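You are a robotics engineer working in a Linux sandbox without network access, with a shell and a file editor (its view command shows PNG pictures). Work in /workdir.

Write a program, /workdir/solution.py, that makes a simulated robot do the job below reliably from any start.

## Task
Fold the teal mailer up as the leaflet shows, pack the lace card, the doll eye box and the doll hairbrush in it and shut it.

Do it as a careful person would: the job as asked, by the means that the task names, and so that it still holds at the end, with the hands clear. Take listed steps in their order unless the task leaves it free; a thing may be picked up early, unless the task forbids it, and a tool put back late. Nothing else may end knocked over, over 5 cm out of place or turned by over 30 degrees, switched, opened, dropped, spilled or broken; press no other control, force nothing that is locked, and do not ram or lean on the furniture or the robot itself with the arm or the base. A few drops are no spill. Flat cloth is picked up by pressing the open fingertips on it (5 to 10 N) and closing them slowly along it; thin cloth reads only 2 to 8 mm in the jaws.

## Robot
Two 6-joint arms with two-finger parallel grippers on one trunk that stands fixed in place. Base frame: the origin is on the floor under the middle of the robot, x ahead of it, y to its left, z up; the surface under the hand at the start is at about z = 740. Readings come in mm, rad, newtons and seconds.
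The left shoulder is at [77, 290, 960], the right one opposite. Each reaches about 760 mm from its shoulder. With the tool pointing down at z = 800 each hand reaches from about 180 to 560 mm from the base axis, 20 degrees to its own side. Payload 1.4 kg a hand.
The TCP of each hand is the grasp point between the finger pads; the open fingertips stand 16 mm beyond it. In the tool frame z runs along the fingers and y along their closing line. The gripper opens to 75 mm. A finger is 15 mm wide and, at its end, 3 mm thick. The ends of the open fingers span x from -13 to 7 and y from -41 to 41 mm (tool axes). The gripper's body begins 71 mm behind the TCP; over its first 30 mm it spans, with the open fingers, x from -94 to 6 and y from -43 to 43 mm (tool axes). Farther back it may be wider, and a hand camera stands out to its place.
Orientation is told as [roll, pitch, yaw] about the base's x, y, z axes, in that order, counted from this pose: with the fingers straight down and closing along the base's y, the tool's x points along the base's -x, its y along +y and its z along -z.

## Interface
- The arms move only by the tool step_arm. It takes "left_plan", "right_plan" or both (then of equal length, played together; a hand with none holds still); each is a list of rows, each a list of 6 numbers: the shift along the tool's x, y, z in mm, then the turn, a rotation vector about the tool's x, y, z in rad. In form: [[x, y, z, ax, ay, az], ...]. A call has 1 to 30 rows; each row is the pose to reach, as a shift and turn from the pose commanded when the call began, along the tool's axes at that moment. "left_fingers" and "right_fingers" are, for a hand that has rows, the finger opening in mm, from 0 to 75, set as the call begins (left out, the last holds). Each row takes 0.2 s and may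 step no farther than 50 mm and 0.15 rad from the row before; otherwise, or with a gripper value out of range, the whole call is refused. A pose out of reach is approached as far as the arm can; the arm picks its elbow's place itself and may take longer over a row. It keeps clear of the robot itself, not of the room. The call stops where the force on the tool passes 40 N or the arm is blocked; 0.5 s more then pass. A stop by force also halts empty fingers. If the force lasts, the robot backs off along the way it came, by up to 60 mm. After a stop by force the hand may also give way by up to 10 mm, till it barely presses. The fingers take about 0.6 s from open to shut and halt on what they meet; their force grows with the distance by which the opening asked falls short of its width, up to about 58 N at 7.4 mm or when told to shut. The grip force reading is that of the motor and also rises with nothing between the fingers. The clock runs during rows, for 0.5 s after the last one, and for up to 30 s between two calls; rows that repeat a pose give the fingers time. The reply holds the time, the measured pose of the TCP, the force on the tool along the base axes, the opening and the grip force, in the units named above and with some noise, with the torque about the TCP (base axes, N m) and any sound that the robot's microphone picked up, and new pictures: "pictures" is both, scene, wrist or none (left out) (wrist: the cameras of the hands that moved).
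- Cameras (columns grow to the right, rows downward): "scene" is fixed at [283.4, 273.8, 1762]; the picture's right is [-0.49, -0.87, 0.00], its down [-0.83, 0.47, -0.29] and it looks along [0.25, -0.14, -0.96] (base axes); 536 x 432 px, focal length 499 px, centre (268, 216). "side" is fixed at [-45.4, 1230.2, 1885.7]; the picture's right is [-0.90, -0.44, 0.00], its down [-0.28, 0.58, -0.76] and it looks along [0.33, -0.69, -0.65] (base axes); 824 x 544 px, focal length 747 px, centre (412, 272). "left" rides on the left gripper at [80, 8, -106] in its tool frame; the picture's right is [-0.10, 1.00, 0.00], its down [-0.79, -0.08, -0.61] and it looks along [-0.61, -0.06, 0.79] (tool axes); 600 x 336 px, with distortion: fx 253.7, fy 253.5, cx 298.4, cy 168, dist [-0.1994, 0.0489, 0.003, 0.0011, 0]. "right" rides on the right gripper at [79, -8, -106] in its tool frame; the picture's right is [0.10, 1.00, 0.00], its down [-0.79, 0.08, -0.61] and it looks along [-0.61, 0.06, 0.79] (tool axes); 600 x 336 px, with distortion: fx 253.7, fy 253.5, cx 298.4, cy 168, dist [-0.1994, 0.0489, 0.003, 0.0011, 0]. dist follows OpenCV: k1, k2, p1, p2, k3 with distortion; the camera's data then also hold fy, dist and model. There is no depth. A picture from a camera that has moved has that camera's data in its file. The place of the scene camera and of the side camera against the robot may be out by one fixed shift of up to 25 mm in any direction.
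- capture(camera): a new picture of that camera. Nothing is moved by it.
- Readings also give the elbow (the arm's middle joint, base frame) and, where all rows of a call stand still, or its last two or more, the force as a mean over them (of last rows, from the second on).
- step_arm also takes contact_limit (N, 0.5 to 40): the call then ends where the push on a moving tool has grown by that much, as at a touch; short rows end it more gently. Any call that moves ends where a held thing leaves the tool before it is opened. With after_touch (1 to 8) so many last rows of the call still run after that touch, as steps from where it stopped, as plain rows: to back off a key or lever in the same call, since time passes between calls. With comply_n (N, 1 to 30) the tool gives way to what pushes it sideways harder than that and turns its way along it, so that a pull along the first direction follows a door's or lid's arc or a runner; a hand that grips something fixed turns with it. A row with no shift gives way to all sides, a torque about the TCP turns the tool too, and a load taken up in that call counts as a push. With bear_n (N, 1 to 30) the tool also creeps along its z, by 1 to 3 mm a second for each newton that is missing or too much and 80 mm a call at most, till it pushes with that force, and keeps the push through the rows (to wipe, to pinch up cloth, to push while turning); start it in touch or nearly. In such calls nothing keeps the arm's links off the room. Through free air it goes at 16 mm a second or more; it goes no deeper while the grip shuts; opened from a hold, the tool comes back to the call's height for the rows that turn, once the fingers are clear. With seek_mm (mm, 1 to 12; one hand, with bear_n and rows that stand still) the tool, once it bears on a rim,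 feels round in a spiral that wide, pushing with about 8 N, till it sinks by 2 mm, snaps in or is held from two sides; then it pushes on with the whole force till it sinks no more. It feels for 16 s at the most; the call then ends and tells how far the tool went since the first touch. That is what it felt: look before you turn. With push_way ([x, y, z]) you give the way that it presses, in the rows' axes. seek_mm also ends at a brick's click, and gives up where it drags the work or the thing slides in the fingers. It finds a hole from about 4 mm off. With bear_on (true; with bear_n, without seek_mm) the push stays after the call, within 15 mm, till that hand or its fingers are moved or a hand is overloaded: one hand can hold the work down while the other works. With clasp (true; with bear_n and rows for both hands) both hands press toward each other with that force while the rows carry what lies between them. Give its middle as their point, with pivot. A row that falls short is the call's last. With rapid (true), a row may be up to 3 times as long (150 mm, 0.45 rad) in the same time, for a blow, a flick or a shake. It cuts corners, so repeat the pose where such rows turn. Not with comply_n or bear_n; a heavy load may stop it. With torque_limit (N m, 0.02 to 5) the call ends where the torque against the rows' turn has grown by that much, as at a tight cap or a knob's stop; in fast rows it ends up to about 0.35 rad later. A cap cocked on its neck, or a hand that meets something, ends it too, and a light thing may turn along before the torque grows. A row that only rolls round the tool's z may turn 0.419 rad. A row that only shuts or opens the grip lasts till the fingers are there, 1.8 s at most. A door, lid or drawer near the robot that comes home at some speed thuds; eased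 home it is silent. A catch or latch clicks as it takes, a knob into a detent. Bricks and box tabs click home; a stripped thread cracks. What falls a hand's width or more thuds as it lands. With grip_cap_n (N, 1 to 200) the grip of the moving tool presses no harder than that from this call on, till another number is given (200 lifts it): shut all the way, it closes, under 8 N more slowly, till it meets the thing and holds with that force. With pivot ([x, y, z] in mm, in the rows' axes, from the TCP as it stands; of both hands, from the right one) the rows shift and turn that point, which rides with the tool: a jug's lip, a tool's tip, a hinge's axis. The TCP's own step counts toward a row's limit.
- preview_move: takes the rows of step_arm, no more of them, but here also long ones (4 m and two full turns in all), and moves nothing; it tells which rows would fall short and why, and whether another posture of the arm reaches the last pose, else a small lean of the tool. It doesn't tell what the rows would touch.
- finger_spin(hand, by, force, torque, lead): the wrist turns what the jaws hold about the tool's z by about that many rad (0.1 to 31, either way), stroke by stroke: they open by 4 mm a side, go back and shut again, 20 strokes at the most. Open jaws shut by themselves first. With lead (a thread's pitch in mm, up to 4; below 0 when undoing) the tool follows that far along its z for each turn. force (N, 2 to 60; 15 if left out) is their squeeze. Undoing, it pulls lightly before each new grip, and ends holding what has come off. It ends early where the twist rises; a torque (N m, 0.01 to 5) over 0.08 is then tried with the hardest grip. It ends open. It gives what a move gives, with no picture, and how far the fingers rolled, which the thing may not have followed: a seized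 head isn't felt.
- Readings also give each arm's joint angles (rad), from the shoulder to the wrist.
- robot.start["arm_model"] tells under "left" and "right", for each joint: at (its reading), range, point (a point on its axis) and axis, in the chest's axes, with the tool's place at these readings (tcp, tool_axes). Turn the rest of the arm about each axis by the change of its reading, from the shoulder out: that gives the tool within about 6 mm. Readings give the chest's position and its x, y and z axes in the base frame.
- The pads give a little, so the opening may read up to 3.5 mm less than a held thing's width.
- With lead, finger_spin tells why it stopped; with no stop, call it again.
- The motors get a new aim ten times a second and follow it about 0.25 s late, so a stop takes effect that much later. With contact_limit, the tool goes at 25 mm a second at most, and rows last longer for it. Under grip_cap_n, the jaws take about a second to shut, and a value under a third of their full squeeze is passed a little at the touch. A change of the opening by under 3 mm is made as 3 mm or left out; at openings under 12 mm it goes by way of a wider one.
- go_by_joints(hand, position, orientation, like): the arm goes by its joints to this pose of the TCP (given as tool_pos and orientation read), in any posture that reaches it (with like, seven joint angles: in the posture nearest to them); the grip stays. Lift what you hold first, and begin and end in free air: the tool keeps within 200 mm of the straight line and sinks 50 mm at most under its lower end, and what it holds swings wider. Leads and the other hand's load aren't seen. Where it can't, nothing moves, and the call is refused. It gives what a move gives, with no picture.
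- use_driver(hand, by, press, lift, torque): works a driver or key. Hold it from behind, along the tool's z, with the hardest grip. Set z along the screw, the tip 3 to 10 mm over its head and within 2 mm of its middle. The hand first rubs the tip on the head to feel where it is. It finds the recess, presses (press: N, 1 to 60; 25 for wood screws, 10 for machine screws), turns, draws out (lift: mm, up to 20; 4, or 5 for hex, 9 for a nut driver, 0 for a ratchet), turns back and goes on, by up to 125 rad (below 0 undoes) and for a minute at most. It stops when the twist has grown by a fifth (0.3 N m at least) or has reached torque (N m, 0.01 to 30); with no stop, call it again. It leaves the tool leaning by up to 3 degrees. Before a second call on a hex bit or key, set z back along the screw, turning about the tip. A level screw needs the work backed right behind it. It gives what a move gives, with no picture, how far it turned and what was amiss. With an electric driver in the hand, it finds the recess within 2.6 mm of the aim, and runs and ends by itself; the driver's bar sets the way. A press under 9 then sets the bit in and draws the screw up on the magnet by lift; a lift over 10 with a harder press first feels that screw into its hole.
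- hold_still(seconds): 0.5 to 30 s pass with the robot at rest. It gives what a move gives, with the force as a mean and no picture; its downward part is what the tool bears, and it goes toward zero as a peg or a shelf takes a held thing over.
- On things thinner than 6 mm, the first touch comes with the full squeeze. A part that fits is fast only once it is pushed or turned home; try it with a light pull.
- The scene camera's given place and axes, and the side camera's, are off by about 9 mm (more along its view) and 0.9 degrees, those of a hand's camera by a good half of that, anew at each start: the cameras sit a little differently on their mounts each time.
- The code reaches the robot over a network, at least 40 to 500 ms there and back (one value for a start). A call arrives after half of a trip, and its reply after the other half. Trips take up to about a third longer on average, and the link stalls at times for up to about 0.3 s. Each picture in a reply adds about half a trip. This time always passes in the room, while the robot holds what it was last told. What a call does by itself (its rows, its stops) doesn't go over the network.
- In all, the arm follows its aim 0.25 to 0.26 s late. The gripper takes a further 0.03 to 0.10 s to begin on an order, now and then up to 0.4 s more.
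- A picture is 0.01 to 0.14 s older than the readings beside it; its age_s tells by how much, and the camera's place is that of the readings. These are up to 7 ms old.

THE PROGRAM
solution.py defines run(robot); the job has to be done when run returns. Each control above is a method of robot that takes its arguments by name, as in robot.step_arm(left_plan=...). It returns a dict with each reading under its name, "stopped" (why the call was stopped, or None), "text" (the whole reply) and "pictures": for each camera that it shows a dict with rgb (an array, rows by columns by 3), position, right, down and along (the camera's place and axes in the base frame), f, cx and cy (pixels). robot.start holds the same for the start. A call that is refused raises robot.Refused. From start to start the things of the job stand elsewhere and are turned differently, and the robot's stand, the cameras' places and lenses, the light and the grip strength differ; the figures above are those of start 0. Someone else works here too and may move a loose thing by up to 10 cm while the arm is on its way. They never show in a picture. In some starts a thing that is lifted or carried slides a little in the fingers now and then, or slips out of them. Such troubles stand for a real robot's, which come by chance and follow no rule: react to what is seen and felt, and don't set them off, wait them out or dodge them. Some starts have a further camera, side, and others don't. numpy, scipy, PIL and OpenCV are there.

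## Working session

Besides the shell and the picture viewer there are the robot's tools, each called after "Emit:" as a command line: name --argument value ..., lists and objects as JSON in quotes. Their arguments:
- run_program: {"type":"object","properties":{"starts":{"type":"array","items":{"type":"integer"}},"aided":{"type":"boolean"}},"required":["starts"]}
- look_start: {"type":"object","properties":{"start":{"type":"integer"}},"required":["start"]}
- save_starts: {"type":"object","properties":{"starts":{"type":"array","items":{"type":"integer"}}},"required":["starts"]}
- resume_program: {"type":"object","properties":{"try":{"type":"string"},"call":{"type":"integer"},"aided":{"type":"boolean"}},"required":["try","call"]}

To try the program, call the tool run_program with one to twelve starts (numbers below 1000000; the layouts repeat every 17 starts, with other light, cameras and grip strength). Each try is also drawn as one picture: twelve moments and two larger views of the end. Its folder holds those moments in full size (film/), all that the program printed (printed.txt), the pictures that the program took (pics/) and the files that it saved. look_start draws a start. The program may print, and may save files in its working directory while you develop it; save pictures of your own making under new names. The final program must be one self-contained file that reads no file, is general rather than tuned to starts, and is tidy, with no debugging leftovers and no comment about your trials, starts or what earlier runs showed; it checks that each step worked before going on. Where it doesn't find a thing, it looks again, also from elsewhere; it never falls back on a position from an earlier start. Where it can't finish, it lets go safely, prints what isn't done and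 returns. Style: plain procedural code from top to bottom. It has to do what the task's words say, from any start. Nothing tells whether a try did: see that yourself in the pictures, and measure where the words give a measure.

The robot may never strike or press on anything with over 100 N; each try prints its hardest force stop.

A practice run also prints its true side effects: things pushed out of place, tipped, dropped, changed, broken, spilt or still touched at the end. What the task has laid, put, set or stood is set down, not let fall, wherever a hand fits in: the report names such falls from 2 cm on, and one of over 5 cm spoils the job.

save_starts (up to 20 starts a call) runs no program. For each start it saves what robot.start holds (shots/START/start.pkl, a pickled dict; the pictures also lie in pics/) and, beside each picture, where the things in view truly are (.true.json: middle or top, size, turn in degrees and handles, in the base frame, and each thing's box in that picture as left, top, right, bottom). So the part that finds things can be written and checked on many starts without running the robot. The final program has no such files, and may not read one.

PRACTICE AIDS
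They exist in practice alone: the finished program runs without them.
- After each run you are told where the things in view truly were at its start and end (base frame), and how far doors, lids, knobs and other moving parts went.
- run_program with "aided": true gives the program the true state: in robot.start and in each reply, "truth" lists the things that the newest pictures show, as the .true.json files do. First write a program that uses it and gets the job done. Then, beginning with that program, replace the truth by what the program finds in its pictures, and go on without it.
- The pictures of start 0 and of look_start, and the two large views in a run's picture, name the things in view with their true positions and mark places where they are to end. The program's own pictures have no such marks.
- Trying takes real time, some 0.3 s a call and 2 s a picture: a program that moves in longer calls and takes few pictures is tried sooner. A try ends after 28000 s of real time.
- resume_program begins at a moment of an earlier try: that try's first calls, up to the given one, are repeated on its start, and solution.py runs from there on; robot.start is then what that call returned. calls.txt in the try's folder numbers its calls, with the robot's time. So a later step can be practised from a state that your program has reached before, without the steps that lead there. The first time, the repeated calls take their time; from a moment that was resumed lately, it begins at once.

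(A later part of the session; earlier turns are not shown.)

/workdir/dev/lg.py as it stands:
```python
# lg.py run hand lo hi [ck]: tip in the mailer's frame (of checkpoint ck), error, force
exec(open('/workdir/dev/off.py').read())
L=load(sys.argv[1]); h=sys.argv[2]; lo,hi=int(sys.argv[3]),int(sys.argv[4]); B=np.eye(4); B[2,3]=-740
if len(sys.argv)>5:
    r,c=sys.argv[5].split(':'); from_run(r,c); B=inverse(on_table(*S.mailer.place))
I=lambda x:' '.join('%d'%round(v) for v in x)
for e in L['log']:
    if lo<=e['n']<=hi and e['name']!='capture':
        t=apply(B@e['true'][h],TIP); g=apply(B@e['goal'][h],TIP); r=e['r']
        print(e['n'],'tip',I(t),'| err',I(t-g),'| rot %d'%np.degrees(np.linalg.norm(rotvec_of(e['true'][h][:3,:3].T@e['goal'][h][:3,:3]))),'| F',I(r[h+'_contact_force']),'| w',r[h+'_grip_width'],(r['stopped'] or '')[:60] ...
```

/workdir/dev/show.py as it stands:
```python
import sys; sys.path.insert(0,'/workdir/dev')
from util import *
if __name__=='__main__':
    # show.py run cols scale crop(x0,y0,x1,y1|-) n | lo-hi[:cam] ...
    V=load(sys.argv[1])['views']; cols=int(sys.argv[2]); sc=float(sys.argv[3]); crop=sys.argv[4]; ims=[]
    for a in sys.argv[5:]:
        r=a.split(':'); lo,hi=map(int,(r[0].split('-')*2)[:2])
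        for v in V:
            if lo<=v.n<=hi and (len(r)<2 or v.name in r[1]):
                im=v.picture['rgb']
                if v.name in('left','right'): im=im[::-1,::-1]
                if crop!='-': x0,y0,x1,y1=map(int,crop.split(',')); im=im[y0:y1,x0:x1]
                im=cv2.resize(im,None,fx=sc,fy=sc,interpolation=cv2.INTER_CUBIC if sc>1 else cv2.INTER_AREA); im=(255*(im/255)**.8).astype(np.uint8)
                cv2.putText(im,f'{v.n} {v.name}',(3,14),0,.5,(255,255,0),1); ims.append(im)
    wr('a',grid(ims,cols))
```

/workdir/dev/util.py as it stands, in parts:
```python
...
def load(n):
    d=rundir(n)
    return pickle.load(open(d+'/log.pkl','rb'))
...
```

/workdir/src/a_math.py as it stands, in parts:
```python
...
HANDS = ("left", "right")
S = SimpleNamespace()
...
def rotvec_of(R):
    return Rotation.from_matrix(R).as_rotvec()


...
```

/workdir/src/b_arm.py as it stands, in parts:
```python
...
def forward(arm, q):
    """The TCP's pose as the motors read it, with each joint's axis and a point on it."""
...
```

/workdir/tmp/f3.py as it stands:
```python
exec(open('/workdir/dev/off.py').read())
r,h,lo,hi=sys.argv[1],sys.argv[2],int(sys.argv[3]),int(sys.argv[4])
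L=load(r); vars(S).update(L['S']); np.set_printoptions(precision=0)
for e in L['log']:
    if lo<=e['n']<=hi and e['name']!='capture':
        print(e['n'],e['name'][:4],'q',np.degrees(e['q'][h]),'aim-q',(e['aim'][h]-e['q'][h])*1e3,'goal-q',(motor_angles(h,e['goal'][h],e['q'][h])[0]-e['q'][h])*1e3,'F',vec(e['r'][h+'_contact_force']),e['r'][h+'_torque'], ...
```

```bash
cd /workdir && cat > tmp/f4.py <<'E'
exec(open('/workdir/dev/off.py').read())
np.set_printoptions(precision=0)
for r in sys.argv[1:]:
    L=load(r); vars(S).update(L['S']); last=None; best=None
    for e in L['log']:
        for h in HANDS:
            d=(e['aim'][h]-e['q'][h]); A,B=forward(S.arms[h],e['aim'][h])[0],forward(S.arms[h],e['q'][h])[0]
            row=(np.abs(d).max(),r,e['n'],h[0],d*1e3,'%.0fmm %.2frad'%(np.linalg.norm((A-B)[:3,3]),np.linalg.norm(rotvec_of(A[:3,:3].T@B[:3,:3]))),e['r']['stopped'] and e['r']['stopped'][:50])
            if row[0]>.165:
                if best and e['n']-best[2]>12: print(*best[1:]); best=None
                if not best or row[0]>best[0]: best=row
    if best: print(*best[1:])
E
python3 tmp/f4.py 82.0 82.2 82.5;  python3 tmp/f3.py 82.2 left 275 281
```

```text
82.0 191 l [  -8.   49.   -6. -197.   -8.  -47.] 54mm 0.17rad None
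82.0 233 l [   9.   85.   34.   21. -166.   19.] 77mm 0.21rad None
82.0 293 l [ -3.  63.  34.   8. 212. -64.] 58mm 0.22rad None
82.0 354 l [ -3.  48. -32. -37. 188.  15.] 41mm 0.19rad None
82.0 589 r [ -42.  133.   50. -167.  -43.   26.] 67mm 0.07rad None
82.2 238 l [  -8.   52.   -7. -194.    1.  -55.] 54mm 0.17rad None
82.2 278 l [ 13.  85.  51. 188. -16.  -4.] 107mm 0.33rad stopped in row 9 (left hand): the arm was blocked 
82.2 298 l [   8.   93.   26.   22. -168.   14.] 79mm 0.21rad None
82.2 365 l [  -1. -122.  203. -114.    4.    4.] 10mm 0.03rad None
82.5 146 l [ -10.   62.  -18. -180.   -6.  -49.] 53mm 0.16rad None
82.5 184 l [  2. 104.  57. 171.   1.  -8.] 115mm 0.33rad None
82.5 198 r [ 151.  213.   29. -378.  196.  188.] 105mm 0.23rad None
275 step q [ 6. 48. 91.  5. 92. 10.] aim-q [ -4. -21.  16. -14.  -7.  -3.] goal-q [ 3. -0.  6.  2. -0.  3.] F [ 4.  0. -1.] [0.04, 0.03, 0.04] t 584.7
276 step q [ 6. 48. 92.  5. 92. 11.] aim-q [ -3. -18.  11.   5.  -6.   3.] goal-q [ 3.  3. -6. -1.  2. -3.] F [ 4.  0. -3.] [0.01, -0.01, 0.02] t 586.0
277 step q [ 7. 50. 91.  5. 93. 10.] aim-q [  4. 100.  57. 150.   2.  -8.] goal-q [ -3. -10.   7. -26.  -5.   5.] F [ 1.  0. 17.] [-0.03, -0.01, 0.06] t 589.2
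278 step q [ 6. 49. 93.  2. 93. 11.] aim-q [ 13.  85.  51. 188. -16.  -4.] goal-q [  7.   4. -20.  28.  -6.  -8.] F [-3.  1.  2.] [0.0, -0.09, -0.03] t 592.5
279 step q [ 6. 49. 93.  2. 93. 11.] aim-q [-0.  1.  1. -2.  1.  1.] goal-q [-3. -0.  1. -2.  2.  1.] F [-0.  1.  0.] [-0.02, -0.12, 0.05] t 594.5
280 step q [ 6. 41. 96.  9. 93. 11.] aim-q [  3. -24.  17. -17.  11.   4.] goal-q [ -3.  -8.   5. -27.   3.  -4.] F [ 5.  0. -1.] [0.02, -0.03, -0.03] t 596.6
281 step q [  6.  23.  96.  49.  86. -48.] aim-q [  1. -33.  30. -23.  -6.  -4.] goal-q [   5. -343.   56.  562. -113. -906.] F [ 3.  0. -0.] [0.0, -0.06, 0.07] t 599.4
```

```bash
cd /workdir && python3 dev/lg.py 82.0 right 562 598 82.0:556 | cut -c1-70; python3 dev/show.py 82.0 3 1 - 553-555 607-609
```

```text
562 tip -12 -242 2 | err 0 1 -3 | rot 0 | F -3 -1 2 | w 0.0  
563 tip -10 -237 19 | err 2 2 1 | rot 0 | F -2 -1 -1 | w 0.0  
564 tip -10 -231 36 | err 2 3 2 | rot 0 | F -3 0 -2 | w 0.0  
565 tip -11 -221 54 | err 1 4 1 | rot 1 | F 0 -2 -2 | w 0.0  
566 tip -11 -212 72 | err 1 1 1 | rot 1 | F 1 -2 -3 | w 0.0  
567 tip -13 -192 91 | err -1 -1 -2 | rot 0 | F -1 -2 -2 | w 0.0  
568 tip -15 -172 107 | err -3 2 1 | rot 1 | F 5 0 0 | w 0.0  
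569 tip -14 -155 117 | err -2 2 1 | rot 1 | F 3 -1 0 | w 0.0  
570 tip -12 -136 125 | err 0 3 2 | rot 1 | F 4 0 -1 | w 0.0  
571 tip -11 -120 129 | err 1 1 2 | rot 0 | F 1 0 -2 | w 0.0  
572 tip -10 -99 130 | err 2 3 1 | rot 1 | F -5 -4 0 | w 0.0  
573 tip -10 -82 130 | err 2 3 2 | rot 1 | F -3 -4 0 | w 0.0  
574 tip -11 -68 127 | err 1 2 2 | rot 0 | F -5 -5 0 | w 0.0  
575 tip -11 -55 120 | err 1 0 1 | rot 0 | F -4 -6 0 | w 0.0  
576 tip -11 -50 114 | err 1 -1 2 | rot 0 | F -3 -6 0 | w 0.0  
577 tip -10 -46 107 | err 2 -2 3 | rot 0 | F -5 -7 0 | w 0.0  
578 tip -11 -46 104 | err 1 7 4 | rot 2 | F 5 6 1 | w 18.0  
579 tip -9 -53 104 | err 2 9 5 | rot 2 | F 4 5 3 | w 36.0  
580 tip -9 -69 101 | err 1 2 4 | rot 0 | F 2 4 2 | w 54.0  
581 tip -10 -82 95 | err 0 -4 0 | rot 0 | F 1 0 3 | w 69.8  
582 tip -9 -85 82 | err 1 -8 -3 | rot 1 | F -1 -2 3 | w 69.8  
583 tip -10 -82 75 | err 1 -7 1 | rot 1 | F -1 -5 5 | w 67.3  
584 tip -10 -82 74 | err 1 -10 11 | rot 2 | F -2 -5 8 | w 63.4  
585 tip -9 -85 73 | err -6 -11 20 | rot 3 | F -3 -2 18 | w 55.8  
586 tip -8 -89 71 | err -12 -14 26 | rot 4 | F -10 -1 24 | w 50.8  
587 tip -7 -92 70 | err -19 -15 34 | rot 5 | F -12 -1 29 | w 45.0  
588 tip 2 -91 72 | err -12 -12 42 | rot 4 | F -13 -2 20 | w 45.0  
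589 tip 4 -91 70 | err -10 -10 45 | rot 4 | F -13 -2 30 | w 45.4  
590 tip 5 -102 69 | err -9 -8 49 | rot 6 | F -9 -2 25 | w 20.2  
591 tip 6 -117 51 | err -8 -22 -18 | rot 4 | F -1 -3 2 | w 15.8  
592 tip 7 -103 29 | err -7 -9 -22 | rot 3 | F 0 -2 4 | w 0.0  
593 tip 8 -103 24 | err -6 -8 -5 | rot 2 | F -2 -3 20 | w 0.0  
594 tip 4 -102 9 | err -10 -8 -15 | rot 2 | F -5 -6 17 | w 0.0  
595 tip 5 -104 8 | err -9 -10 -3 | rot 2 | F -5 -5 27 | w 0.0  
596 tip 4 -105 6 | err -10 -11 -5 | rot 3 | F -6 -6 28 | w 0.0  
597 tip 5 -103 8 | err -9 -8 -3 | rot 2 | F -3 -2 27 | w 0.0  
598 tip 6 -94 6 | err -8 1 -5 | rot 1 | F -2 0 3 | w 14.8 stopped in r
```

View /workdir/tmp/a.png

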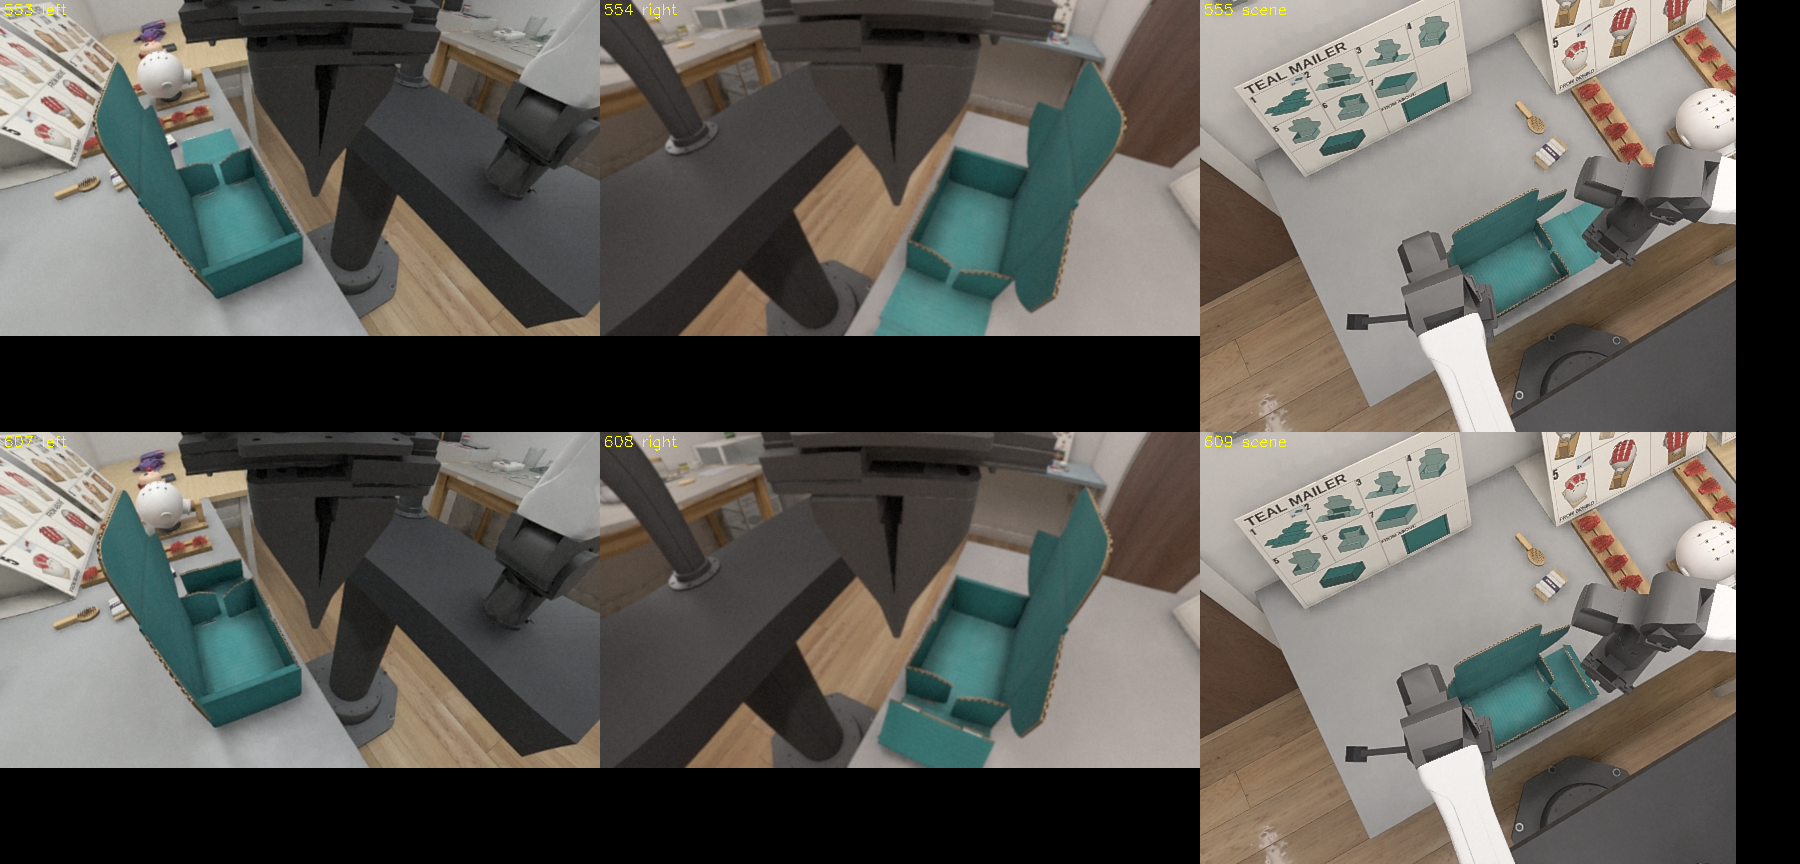

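```bash
cd /workdir && python3 dev/lg.py 82.0 left 494 530 82.0:476 | cut -c1-70 | awk 'NR<=14||NR>=26' ; echo; grep -n "Router" runs/071_start14/printed.txt | cut -c1-200; ls runs/071_start14/ck_*; python3 dev/lg.py 82.0 right 622 630 82.0:610 | cut -c1-70
```

```text
494 tip -13 73 120 | err -1 -1 0 | rot 0 | F 4 0 2 | w 0.0  
495 tip -12 60 116 | err 0 0 1 | rot 0 | F 3 2 2 | w 0.0  
496 tip -12 55 108 | err 0 0 -1 | rot 0 | F -4 2 1 | w 0.0  
497 tip -12 50 101 | err 0 -1 -1 | rot 0 | F -5 3 2 | w 0.0  
498 tip -11 57 101 | err 1 -2 2 | rot 0 | F 1 -2 2 | w 18.0  
499 tip -9 66 99 | err 2 -2 2 | rot 0 | F 2 -1 1 | w 36.0  
500 tip -9 75 97 | err 2 -1 2 | rot 0 | F 5 -2 0 | w 54.0  
501 tip -9 84 94 | err 1 0 1 | rot 0 | F 0 -1 4 | w 70.2  
502 tip -10 83 82 | err 0 5 -3 | rot 1 | F 0 1 3 | w 70.2  
503 tip -10 78 73 | err 1 3 -2 | rot 0 | F 1 0 3 | w 67.0  
504 tip -10 76 62 | err 1 4 -1 | rot 1 | F 1 0 3 | w 63.0  
505 tip -11 76 62 | err 0 4 -1 | rot 1 | F 2 1 3 | w 63.0  
506 tip -11 76 61 | err 0 3 -2 | rot 1 | F 1 -1 3 | w 63.0  
507 tip -11 76 60 | err 0 3 -3 | rot 0 | F 2 0 2 | w 63.0  
519 tip -11 76 60 | err 0 3 -3 | rot 0 | F 0 1 3 | w 63.4  
520 tip -9 74 49 | err -5 0 -3 | rot 1 | F 0 0 4 | w 55.1  
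521 tip -1 77 42 | err -5 2 -3 | rot 1 | F -1 0 2 | w 51.1  
522 tip 8 79 34 | err -4 1 -3 | rot 0 | F 0 0 3 | w 43.6  
523 tip 9 78 25 | err -5 -1 -5 | rot 1 | F -2 1 2 | w 43.6  
524 tip 10 78 21 | err -4 -3 -4 | rot 0 | F -1 -1 4 | w 43.6  
525 tip 9 93 16 | err -5 -1 -4 | rot 0 | F 0 0 1 | w 14.4 stopped in r
526 tip 9 93 16 | err -5 -1 -4 | rot 1 | F 0 -1 3 | w 14.0  
527 tip 9 94 14 | err -5 -1 -2 | rot 1 | F -2 -1 14 | w 14.0  
528 tip 9 96 14 | err -5 1 -1 | rot 1 | F -4 2 17 | w 8.6  
529 tip 8 95 13 | err -6 1 0 | rot 1 | F -6 2 24 | w 8.6  
530 tip 8 96 13 | err -6 1 0 | rot 1 | F -4 2 26 | w 8.6  

1:  r push 0 0 -0|tip -9 -126 63|lag 1 2 6|w48 [687] 389 123 741 y0 t0 Rinner=76 Router=49 Rtop=40
2:  r push -0 0 1|tip -10 -108 71|lag 1 1 2|w48 [691] 389 123 741 y0 t0 Rinner=76 Router=65 Rtop=40
3:  r push -0 0 1|tip -8 -93 70|lag -1 2 3|w48 [695] 389 123 741 y0 t0 Rinner=76 Router=77 Rtop=40
4:  r push -1 1 1|tip -12 -78 67|lag -0 3 3|w48 [699] 389 123 741 y0 t0 Rinner=76 Router=89 Rtop=40
5:  r push -0 1 0|tip -15 -75 54|lag 4 1 1|w52 [703] 389 123 741 y0 t0 Rinner=82 Router=88 Rtop=42
6:  r push 1 0 -1|tip -1 -78 36|lag 6 3 9|w51 [707] 389 123 741 y0 t0 Rinner=94 Router=86 Rtop=46
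7:  r push 1 -0 -3|tip 10 -83 19|lag 4 4 11|w45 [711] 389 123 741 y0 t0 Rinner=103 Router=88 Rtop=49
8:fold t1233 (387 117 -2) off 2 -9 -1 s98 front=91/89 back=87/88 LFear=86/90 LBear=84 Lwing=25/24 Louter=90/90 Ltop=92/82 Linner=90 RFear=82/86 RBear=84/85 Router=52/51 Rtop=39/40 Rinner=77/76 raise_~
9:  r push 0 0 -0|tip -11 -124 65|lag 3 2 5|w48 [755] 390 122 741 y-1 t0 Rinner=76 Router=50 Rtop=40
10:  r push 0 0 1|tip -9 -108 69|lag 1 1 4|w48 [759] 390 122 741 y-1 t0 Rinner=76 Router=64 Rtop=40
11:  r push -0 0 1|tip -7 -94 70|lag -2 3 3|w48 [763] 390 122 741 y-1 t0 Rinner=76 Router=76 Rtop=40
12:  r push -1 1 1|tip -12 -78 67|lag 0 4 3|w48 [767] 390 122 741 y-1 t0 Rinner=76 Router=88 Rtop=40
13:  r push -1 1 0|tip -15 -75 54|lag 4 1 2|w52 [771] 390 122 741 y-1 t0 Rinner=82 Router=88 Rtop=42
14:  r push 0 0 -0|tip 1 -78 38|lag 4 3 7|w51 [775] 390 122 741 y-1 t0 Rinner=93 Router=86 Rtop=45
15:  r push 0 1 -3|tip 6 -84 14|lag 8 4 16|w45 [779] 390 122 741 y-1 t0 Rinner=104 Router=88 Rtop=50
17:fold t1306 (389 118 -2) off 1 -9 -1 s96 Ltop=92/82 Linner=90/98 Router=92/90 Rtop=91/90 Rinner=90/90 raise_~6 latch_~18 ck 799
runs/071_start14/ck_746.pkl
runs/071_start14/ck_799.pkl
runs/071_start14/ck_824.pkl
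runs/071_start14/ck_843.pkl
runs/071_start14/ck_850.pkl
622 tip -7 -92 93 | err 2 17 20 | rot 4 | F -2 -3 2 | w 47.9  
623 tip -5 -76 89 | err 5 15 16 | rot 3 | F -4 -5 5 | w 47.9  
624 tip -3 -72 84 | err 8 2 15 | rot 2 | F -1 -3 6 | w 48.2  
625 tip -4 -71 83 | err 7 3 20 | rot 1 | F 0 0 15 | w 48.2  
626 tip -5 -69 84 | err 7 5 28 | rot 2 | F -3 0 17 | w 52.6  
627 tip -4 -68 84 | err 0 6 32 | rot 1 | F -6 -2 20 | w 55.4  
628 tip -3 -71 83 | err -7 4 38 | rot 1 | F -10 -1 25 | w 50.4  
629 tip -3 -76 77 | err -15 2 41 | rot 2 | F -12 1 30 | w 45.4  
630 tip 33 -99 79 | err 19 -20 49 | rot 7 | F -1 0 3 | w 45.7 stopped 
```

```bash
cd /workdir && wc -l src/*.py dev/*.py && cat mk.sh
```

```text
    92 src/a_math.py
   235 src/b_arm.py
   100 src/c_mailer.py
   237 src/d_vision.py
    78 src/d_vision2.py
   113 src/d_vision3.py
    79 src/e_start.py
   191 src/f_hand.py
   103 src/f_look.py
   157 src/g_fold.py
    88 src/h_walls.py
   168 src/i_sides.py
   202 src/j_things.py
   174 src/k_lid.py
    42 src/l_run.py
    37 dev/bot.py
     3 dev/cr.py
    37 dev/dry.py
    20 dev/e1.py
     5 dev/e10.py
     6 dev/e11.py
    11 dev/e12.py
    17 dev/e13.py
     8 dev/e14.py
     3 dev/e15.py
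     6 dev/e16.py
     4 dev/e17.py
     7 dev/e18.py
    19 dev/e19.py
     9 dev/e2.py
    12 dev/e3.py
    17 dev/e4.py
    25 dev/e5.py
    13 dev/e6.py
    22 dev/e7.py
    21 dev/e8.py
     9 dev/e9.py
     4 dev/ed.py
    67 dev/fit0.py
    30 dev/fit1.py
    64 dev/fit2.py
   104 dev/harness.py
    43 dev/kin.py
    10 dev/lg.py
   123 dev/off.py
    29 dev/scan.py
    15 dev/show.py
    35 dev/util.py
     0 dev/x.py
  2894 total
#!/bin/bash
cd /workdir; cat src/*.py dev/harness.py "$@" > solution.py; python3 -m py_compile solution.py
```

```bash
cd /workdir && cat src/a_math.py src/b_arm.py
```

```text
"""Folds a roll-end mailer with two arms, packs three things in it and shuts it.

Lengths are in mm and poses are 4 x 4 matrices in the world frame, in which the table top is z = TABLE.
"""
import re
from itertools import product
from types import SimpleNamespace

import cv2
import numpy as np
from scipy.ndimage import map_coordinates
from scipy.sparse.csgraph import dijkstra
from scipy.spatial.distance import cdist
from scipy.spatial.transform import Rotation

TABLE = 740.0
HANDS = ("left", "right")
S = SimpleNamespace()


class Trouble(Exception):
    """A step has gone wrong."""


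# ---------------------------------------------------------------- geometry

DOWN = np.diag([-1.0, 1.0, -1.0])
UP = np.array([0.0, 0.0, 1.0])


def vec(*x):
    return np.array(x[0] if len(x) == 1 else x, float)


def unit(v):
    v = np.asarray(v, float)
    return v / (np.linalg.norm(v, axis=-1, keepdims=True) + 1e-12)


def turn(rotvec):
    return cv2.Rodrigues(np.asarray(rotvec, float))[0]


def rotvec_of(R):
    return Rotation.from_matrix(R).as_rotvec()


def frame(R, p):
    M = np.eye(4)
    M[:3, :3], M[:3, 3] = R, p
    return M


def inverse(M):
    return frame(M[:3, :3].T, -M[:3, :3].T @ M[:3, 3])


def apply(M, X):
    return np.asarray(X, float) @ M[:3, :3].T + M[:3, 3]


def nudge(x):
    """The pose of a shift x[:3] and a turn x[3:6]."""
    return frame(turn(x[3:6]), x[:3])


def twist_of(M):
    return np.r_[M[:3, 3], rotvec_of(M[:3, :3])]


def on_table(x, y, yaw, z=TABLE):
    return frame(turn([0, 0, yaw]), [x, y, z])


def raised(pose, shift):
    return frame(pose[:3, :3], pose[:3, 3] + shift)


def squared_up(R):
    u, _, v = np.linalg.svd(R)
    return u @ v


def wrap(angle, period=2 * np.pi):
    return (angle + period / 2) % period - period / 2


def jacobian(f, x, steps):
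    r = f(x)
    return r, np.stack([(f(x + np.eye(len(x))[i] * s) - r) / s for i, s in enumerate(steps)], 1)


# ---------------------------------------------------------------- the arms' model

JOINTS, ELBOW = [0, 1, 3, 4, 5, 6], 2
CHEST = vec(0, 0, 960)
TIP = vec(-0.7, 0, 16)
STIFFNESS = vec(80, 80, 80, 10, 10, 10)
FRICTION = vec(4, 14.5, 11, 9, 7, 8) / 1000
# What is estimated for an arm, as (expected, spread): joint offsets, flex under weight (rad per N m),
# backlash, the place of its base and the place of its camera on the mount.
ARM_GUESS = np.r_[np.zeros(6), vec(0, 0.75, 2.5, 9, 9, 0) / 1000, vec(3, 1.2, 1, 0.8, 1.6, 0.7) / 1000, np.zeros(12)]
ARM_SPREAD = np.r_[vec(8, 12, 12, 40, 30, 45) / 1000, vec(0.01, 0.5, 1, 3, 5, 0.01) / 1000, np.full(6, 0.001),
                   [12, 4, 2.5, 0.002, 0.002, 0.002], [4, 4, 8, 0.007, 0.007, 0.007]]


def read_pose(reply, hand):
    return frame(Rotation.from_euler("xyz", reply[hand + "_orientation"]).as_matrix() @ DOWN, reply[hand + "_tool_pos"])


def camera_pose(picture):
    return frame(squared_up(vec([picture["right"], picture["down"], picture["along"]]).T), picture["position"])


def make_arm(start, hand):
    model = start["arm_model"][hand]
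    arm = SimpleNamespace(
        at=vec(model["at"])[JOINTS], limits=vec(model["range"])[JOINTS], axes=unit(vec(model["axis"])[JOINTS]),
        points=vec(model["point"])[JOINTS] + CHEST, home=frame(squared_up(vec(model["tool_axes"]).T), model["tcp"] + CHEST),
        mount=inverse(read_pose(start, hand)) @ camera_pose(start["pictures"][hand]),
        errors=ARM_GUESS.copy(), commanded=read_pose(start, hand), opening=start[hand + "_grip_width"])
    arm.usable = arm.limits.copy()
    arm.usable[ELBOW, 0] = np.radians(21)
    arm.q, arm.aim, arm.way, arm.push = arm.at.copy(), arm.at.copy(), np.zeros(6), np.zeros(3)
    arm.extra, arm.contact, arm.load = np.zeros(3), TIP, np.zeros((0, 3))
    return arm


def forward(arm, q):
    """The TCP's pose as the motors read it, with each joint's axis and a point on it."""
    M, axes, points = np.eye(4), np.zeros((6, 3)), np.zeros((6, 3))
    for i in range(6):
        axes[i], points[i] = M[:3, :3] @ arm.axes[i], M[:3, :3] @ arm.points[i] + M[:3, 3]
        R = turn(arm.axes[i] * (q[i] - arm.at[i]))
        M = M @ frame(R, arm.points[i] - R @ arm.points[i])
    return M @ arm.home, axes, points


def solve_joints(arm, goal, q):
    """Joint angles near q for a pose as the motors read it, and how far they miss it."""
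    weights, q = vec(1, 1, 1, 200, 200, 200), np.array(q)
    for _ in range(60):
        M, axes, points = forward(arm, q)
        miss = np.r_[goal[:3, 3] - M[:3, 3], rotvec_of(goal[:3, :3] @ M[:3, :3].T)] * weights
        if np.linalg.norm(miss) < 0.02:
            break
        Jm = np.vstack([np.cross(axes, M[:3, 3] - points).T, axes.T]) * weights[:, None]
        step = np.linalg.solve(Jm.T @ Jm + 20 * np.eye(6), Jm.T @ miss)
        q = np.clip(q + step * min(1, 0.4 / (abs(step).max() + 1e-12)), *arm.limits.T)
    return q, np.linalg.norm(miss)


def weight_torques(arm, q):
    M, axes, points = forward(arm, q)
    links = [(1.47, 2, points[1:3].mean(0)), (0.98, 3, points[2:4].mean(0)), (0.47, 4, points[3:5].mean(0)),
             (0.4, 5, points[5]), (0.7, 6, apply(M, [-44, 0, -90]))]
    lever = np.stack([axes[:, 1], -axes[:, 0], np.zeros(6)], 1)
    torques = np.zeros(6)
    for mass, n, middle in links:
        torques[:n] += 9.81e-3 * mass * ((middle - points[:n]) * lever[:n]).sum(1)
    return torques


def base_pose(arm, errors, stand):
    foot = frame(np.eye(3), arm.points[0])
    chest = frame(np.eye(3), CHEST)
    return chest @ nudge(stand) @ inverse(chest) @ foot @ nudge(errors[18:24]) @ inverse(foot)


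def link_angles(errors, q, way, torques):
    return q + errors[:6] + errors[6:12] * torques - errors[12:18] * way


def true_pose(hand):
    """Where the TCP really is, by the last readings."""
    arm = S.arms[hand]
    q = link_angles(arm.errors, arm.q, arm.way, weight_torques(arm, arm.q))
    return base_pose(arm, arm.errors, S.stand) @ forward(arm, q)[0]


def true_mount(arm):
    return arm.mount @ nudge(arm.errors[24:30])


def motor_angles(hand, goal, near):
    """The motor angles, backlash aside, that bring the TCP to a true pose, and how far they miss it."""
    arm = S.arms[hand]
    seed = np.clip(near, *arm.usable.T) + arm.errors[:6]
    q, miss = solve_joints(arm, inverse(base_pose(arm, arm.errors, S.stand)) @ goal, seed)
    q = q - arm.errors[:6] - arm.errors[6:12] * weight_torques(arm, q)
    return q, miss + 200 * np.abs(q - np.clip(q, *arm.usable.T)).sum()


# ---------------------------------------------------------------- moving

def call(name, **arguments):
    """Runs a control of the robot and keeps its readings."""
    reply = getattr(S.robot, name)(**arguments)
    if "left_tool_pos" in reply:
        S.reply = reply
        S.clicks += reply["text"].count("click")
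        for hand, arm in S.arms.items():
            arm.q = solve_joints(arm, read_pose(reply, hand), vec(reply[hand + "_joint angles"])[JOINTS])[0]
            arm.way = np.clip((arm.aim - arm.q) / (0.5 * FRICTION), -1, 1)
    return reply


def between(A, B, step, angle=0.1):
    """Even poses from A (left out) to B."""
    w, d = rotvec_of(B[:3, :3] @ A[:3, :3].T), B[:3, 3] - A[:3, 3]
    n = int(max(1, np.ceil(np.linalg.norm(d) / step), np.ceil(np.linalg.norm(w) / angle)))
    return [frame(turn(w * i / n) @ A[:3, :3], A[:3, 3] + d * i / n) for i in range(1, n + 1)]


def send(aims, fingers=None, **options):
    """Plays lists of motor aims, one list a hand, in as many calls as they need.

    Card that comes free between the fingers ends a call; unless a thing is being carried, the rest is then played on.
    """
    rows = {hand: [] for hand in aims}
    for i in range(max(len(a) for a in aims.values())):
        legs = {hand: (rows[hand][-1] if i else (S.arms[hand].commanded, None), a[min(i, len(a) - 1)]) for hand, a in aims.items()}
        legs = {hand: (last[0], forward(S.arms[hand], aim)[0], aim) for hand, (last, aim) in legs.items()}
        n = max(len(between(A, B, 48, 0.145)) for A, B, _ in legs.values())
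        for hand, (A, B, aim) in legs.items():
            w, d = rotvec_of(B[:3, :3] @ A[:3, :3].T), B[:3, 3] - A[:3, 3]
            rows[hand] += [(frame(turn(w * k / n) @ A[:3, :3], A[:3, 3] + d * k / n), aim) for k in range(1, n + 1)]
    for first in range(0, len(next(iter(rows.values()))), 30):
        arguments = dict(options)
        for hand in aims:
            arm, part = S.arms[hand], rows[hand][first:first + 30]
            arguments[hand + "_plan"] = [twist_of(inverse(arm.commanded) @ pose).tolist() for pose, _ in part]
            arm.commanded, arm.aim = part[-1][0], solve_joints(arm, *part[-1])[0]
            if fingers and fingers.get(hand) is not None:
                arguments[hand + "_fingers"] = arm.opening = float(fingers[hand])
        reply = call("step_arm", **arguments)
        if reply["stopped"]:
            done = first + int((re.findall(r"row (\d+)", reply["stopped"]) or [1])[0]) - 1
            rest = {hand: [aim for _, aim in rows[hand][done:]] if hand in aims else [arm.aim] for hand, arm in S.arms.items()}
            for hand, arm in S.arms.items():
                arm.commanded, arm.aim = read_pose(reply, hand), arm.q.copy()
            if "left the tool" in reply["stopped"] and not any(len(arm.load) for arm in S.arms.values()):
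                return send(rest, fingers, **options)
            raise Trouble(reply["stopped"])
        for hand in aims:
            if f"{hand} hand out of reach" in reply["text"]:
                jump(hand, true_pose(hand))
                raise Trouble(f"the {hand} arm was held back")
    return reply


def aims_along(hand, path, pushes):
    """Motor aims that lead the TCP through true poses in spite of friction and backlash, exerting these forces."""
    arm = S.arms[hand]
    lash = arm.errors[12:18]
    before, way, aims = arm.q - lash * arm.way, arm.way.copy(), []
    for pose, force in zip(path, pushes):
        q, miss = motor_angles(hand, pose, before)
        if miss > 3:
            raise Trouble(f"the {hand} hand cannot reach {pose[:3, 3].round()}")
        way = np.clip(way + (q - before) / 0.0012, -1, 1)
        M, axes, points = forward(arm, q)
        torques = np.cross(axes, apply(M, arm.contact) - points) @ force / 1000
        aims.append(np.clip(q + way * (FRICTION + lash) + torques / STIFFNESS, *arm.usable.T))
        before = q
    arm.goal, arm.push = path[-1], pushes[-1]
    return aims


def rows_to(hand, poses, step, push):
    """Poses and forces, row by row, of straight lines through poses; push (N) is one force for all or one for each."""
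    arm, path, pushes = S.arms[hand], [], []
    last, last_force = arm.goal, arm.push
    for pose, force in zip(poses, np.broadcast_to(np.zeros(3) if push is None else push, (len(poses), 3))):
        leg = between(last, pose, step, min(0.13, 0.03 + step / 200))
        leg += [pose] * (int(np.linalg.norm(force - last_force) / 2) - len(leg))
        path += leg
        pushes += list(np.linspace(last_force, force, len(leg) + 1)[1:])
        last, last_force = pose, force
    return path, pushes


def follow(hand, poses, step=20, fingers=None, push=None, rest=1, **options):
    """Moves in straight lines through true poses, step mm to a row."""
    path, pushes = rows_to(hand, poses, step, push)
    return send({hand: aims_along(hand, path + path[-1:] * rest, pushes + pushes[-1:] * rest)}, {hand: fingers}, **options)


def settle(hand, within=0.8):
    """Works off what is left between the hand and its goal in free air."""
    arm = S.arms[hand]
    for _ in range(4):
        if np.linalg.norm(true_pose(hand)[:3, 3] - arm.goal[:3, 3]) < within:
            break
        short = motor_angles(hand, arm.goal, arm.q)[0] - (arm.q - arm.errors[12:18] * arm.way)
        pushing = np.sign(short) * (arm.aim - arm.q) > 0.5 * FRICTION
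        aim = np.where(pushing, arm.aim + short, arm.q + short + 0.85 * np.sign(short) * FRICTION)
        send({hand: [np.where(abs(short) > 0.001, aim, arm.aim)] * 2})


def jump(hand, pose):
    """Goes to a true pose by the joints, which also makes the commanded pose known."""
    arm = S.arms[hand]
    q = motor_angles(hand, pose, arm.q)[0]
    arm.commanded, arm.aim, arm.goal = forward(arm, q)[0], q, pose
    angles = Rotation.from_matrix(arm.commanded[:3, :3] @ DOWN).as_euler("xyz")
    return call("go_by_joints", hand=hand, position=arm.commanded[:3, 3].tolist(), orientation=angles.tolist(),
                like=np.insert(q, 2, 0).tolist())


def fingertip(hand):
    return apply(true_pose(hand), TIP)


def guide(hand, poses, axes, pushes, most, step=8, fingers=None):
    """Leads the fingertips through poses against a load, pushing harder where they trail.

    The pushes expected and the most that is added to them (N) are given along each pose's own axes.
    """
    arm, count = S.arms[hand], len(poses)
    for pose, R, push in zip(poses, np.broadcast_to(axes, (count, 3, 3)), np.broadcast_to(pushes, (count, 3))):
        follow(hand, [pose], step=step, fingers=fingers, push=R @ (push + arm.extra), rest=0)
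        M, joints, points = forward(arm, arm.q)
        levers = np.cross(joints, apply(M, TIP) - points)
        give = levers.T @ (levers / STIFFNESS[:, None]) / 1000
        more = 0.7 * np.linalg.solve(give + 1.5 * np.eye(3), apply(pose, TIP) - fingertip(hand))
        arm.extra = np.clip(arm.extra + R.T @ more, -vec(most), most)
```

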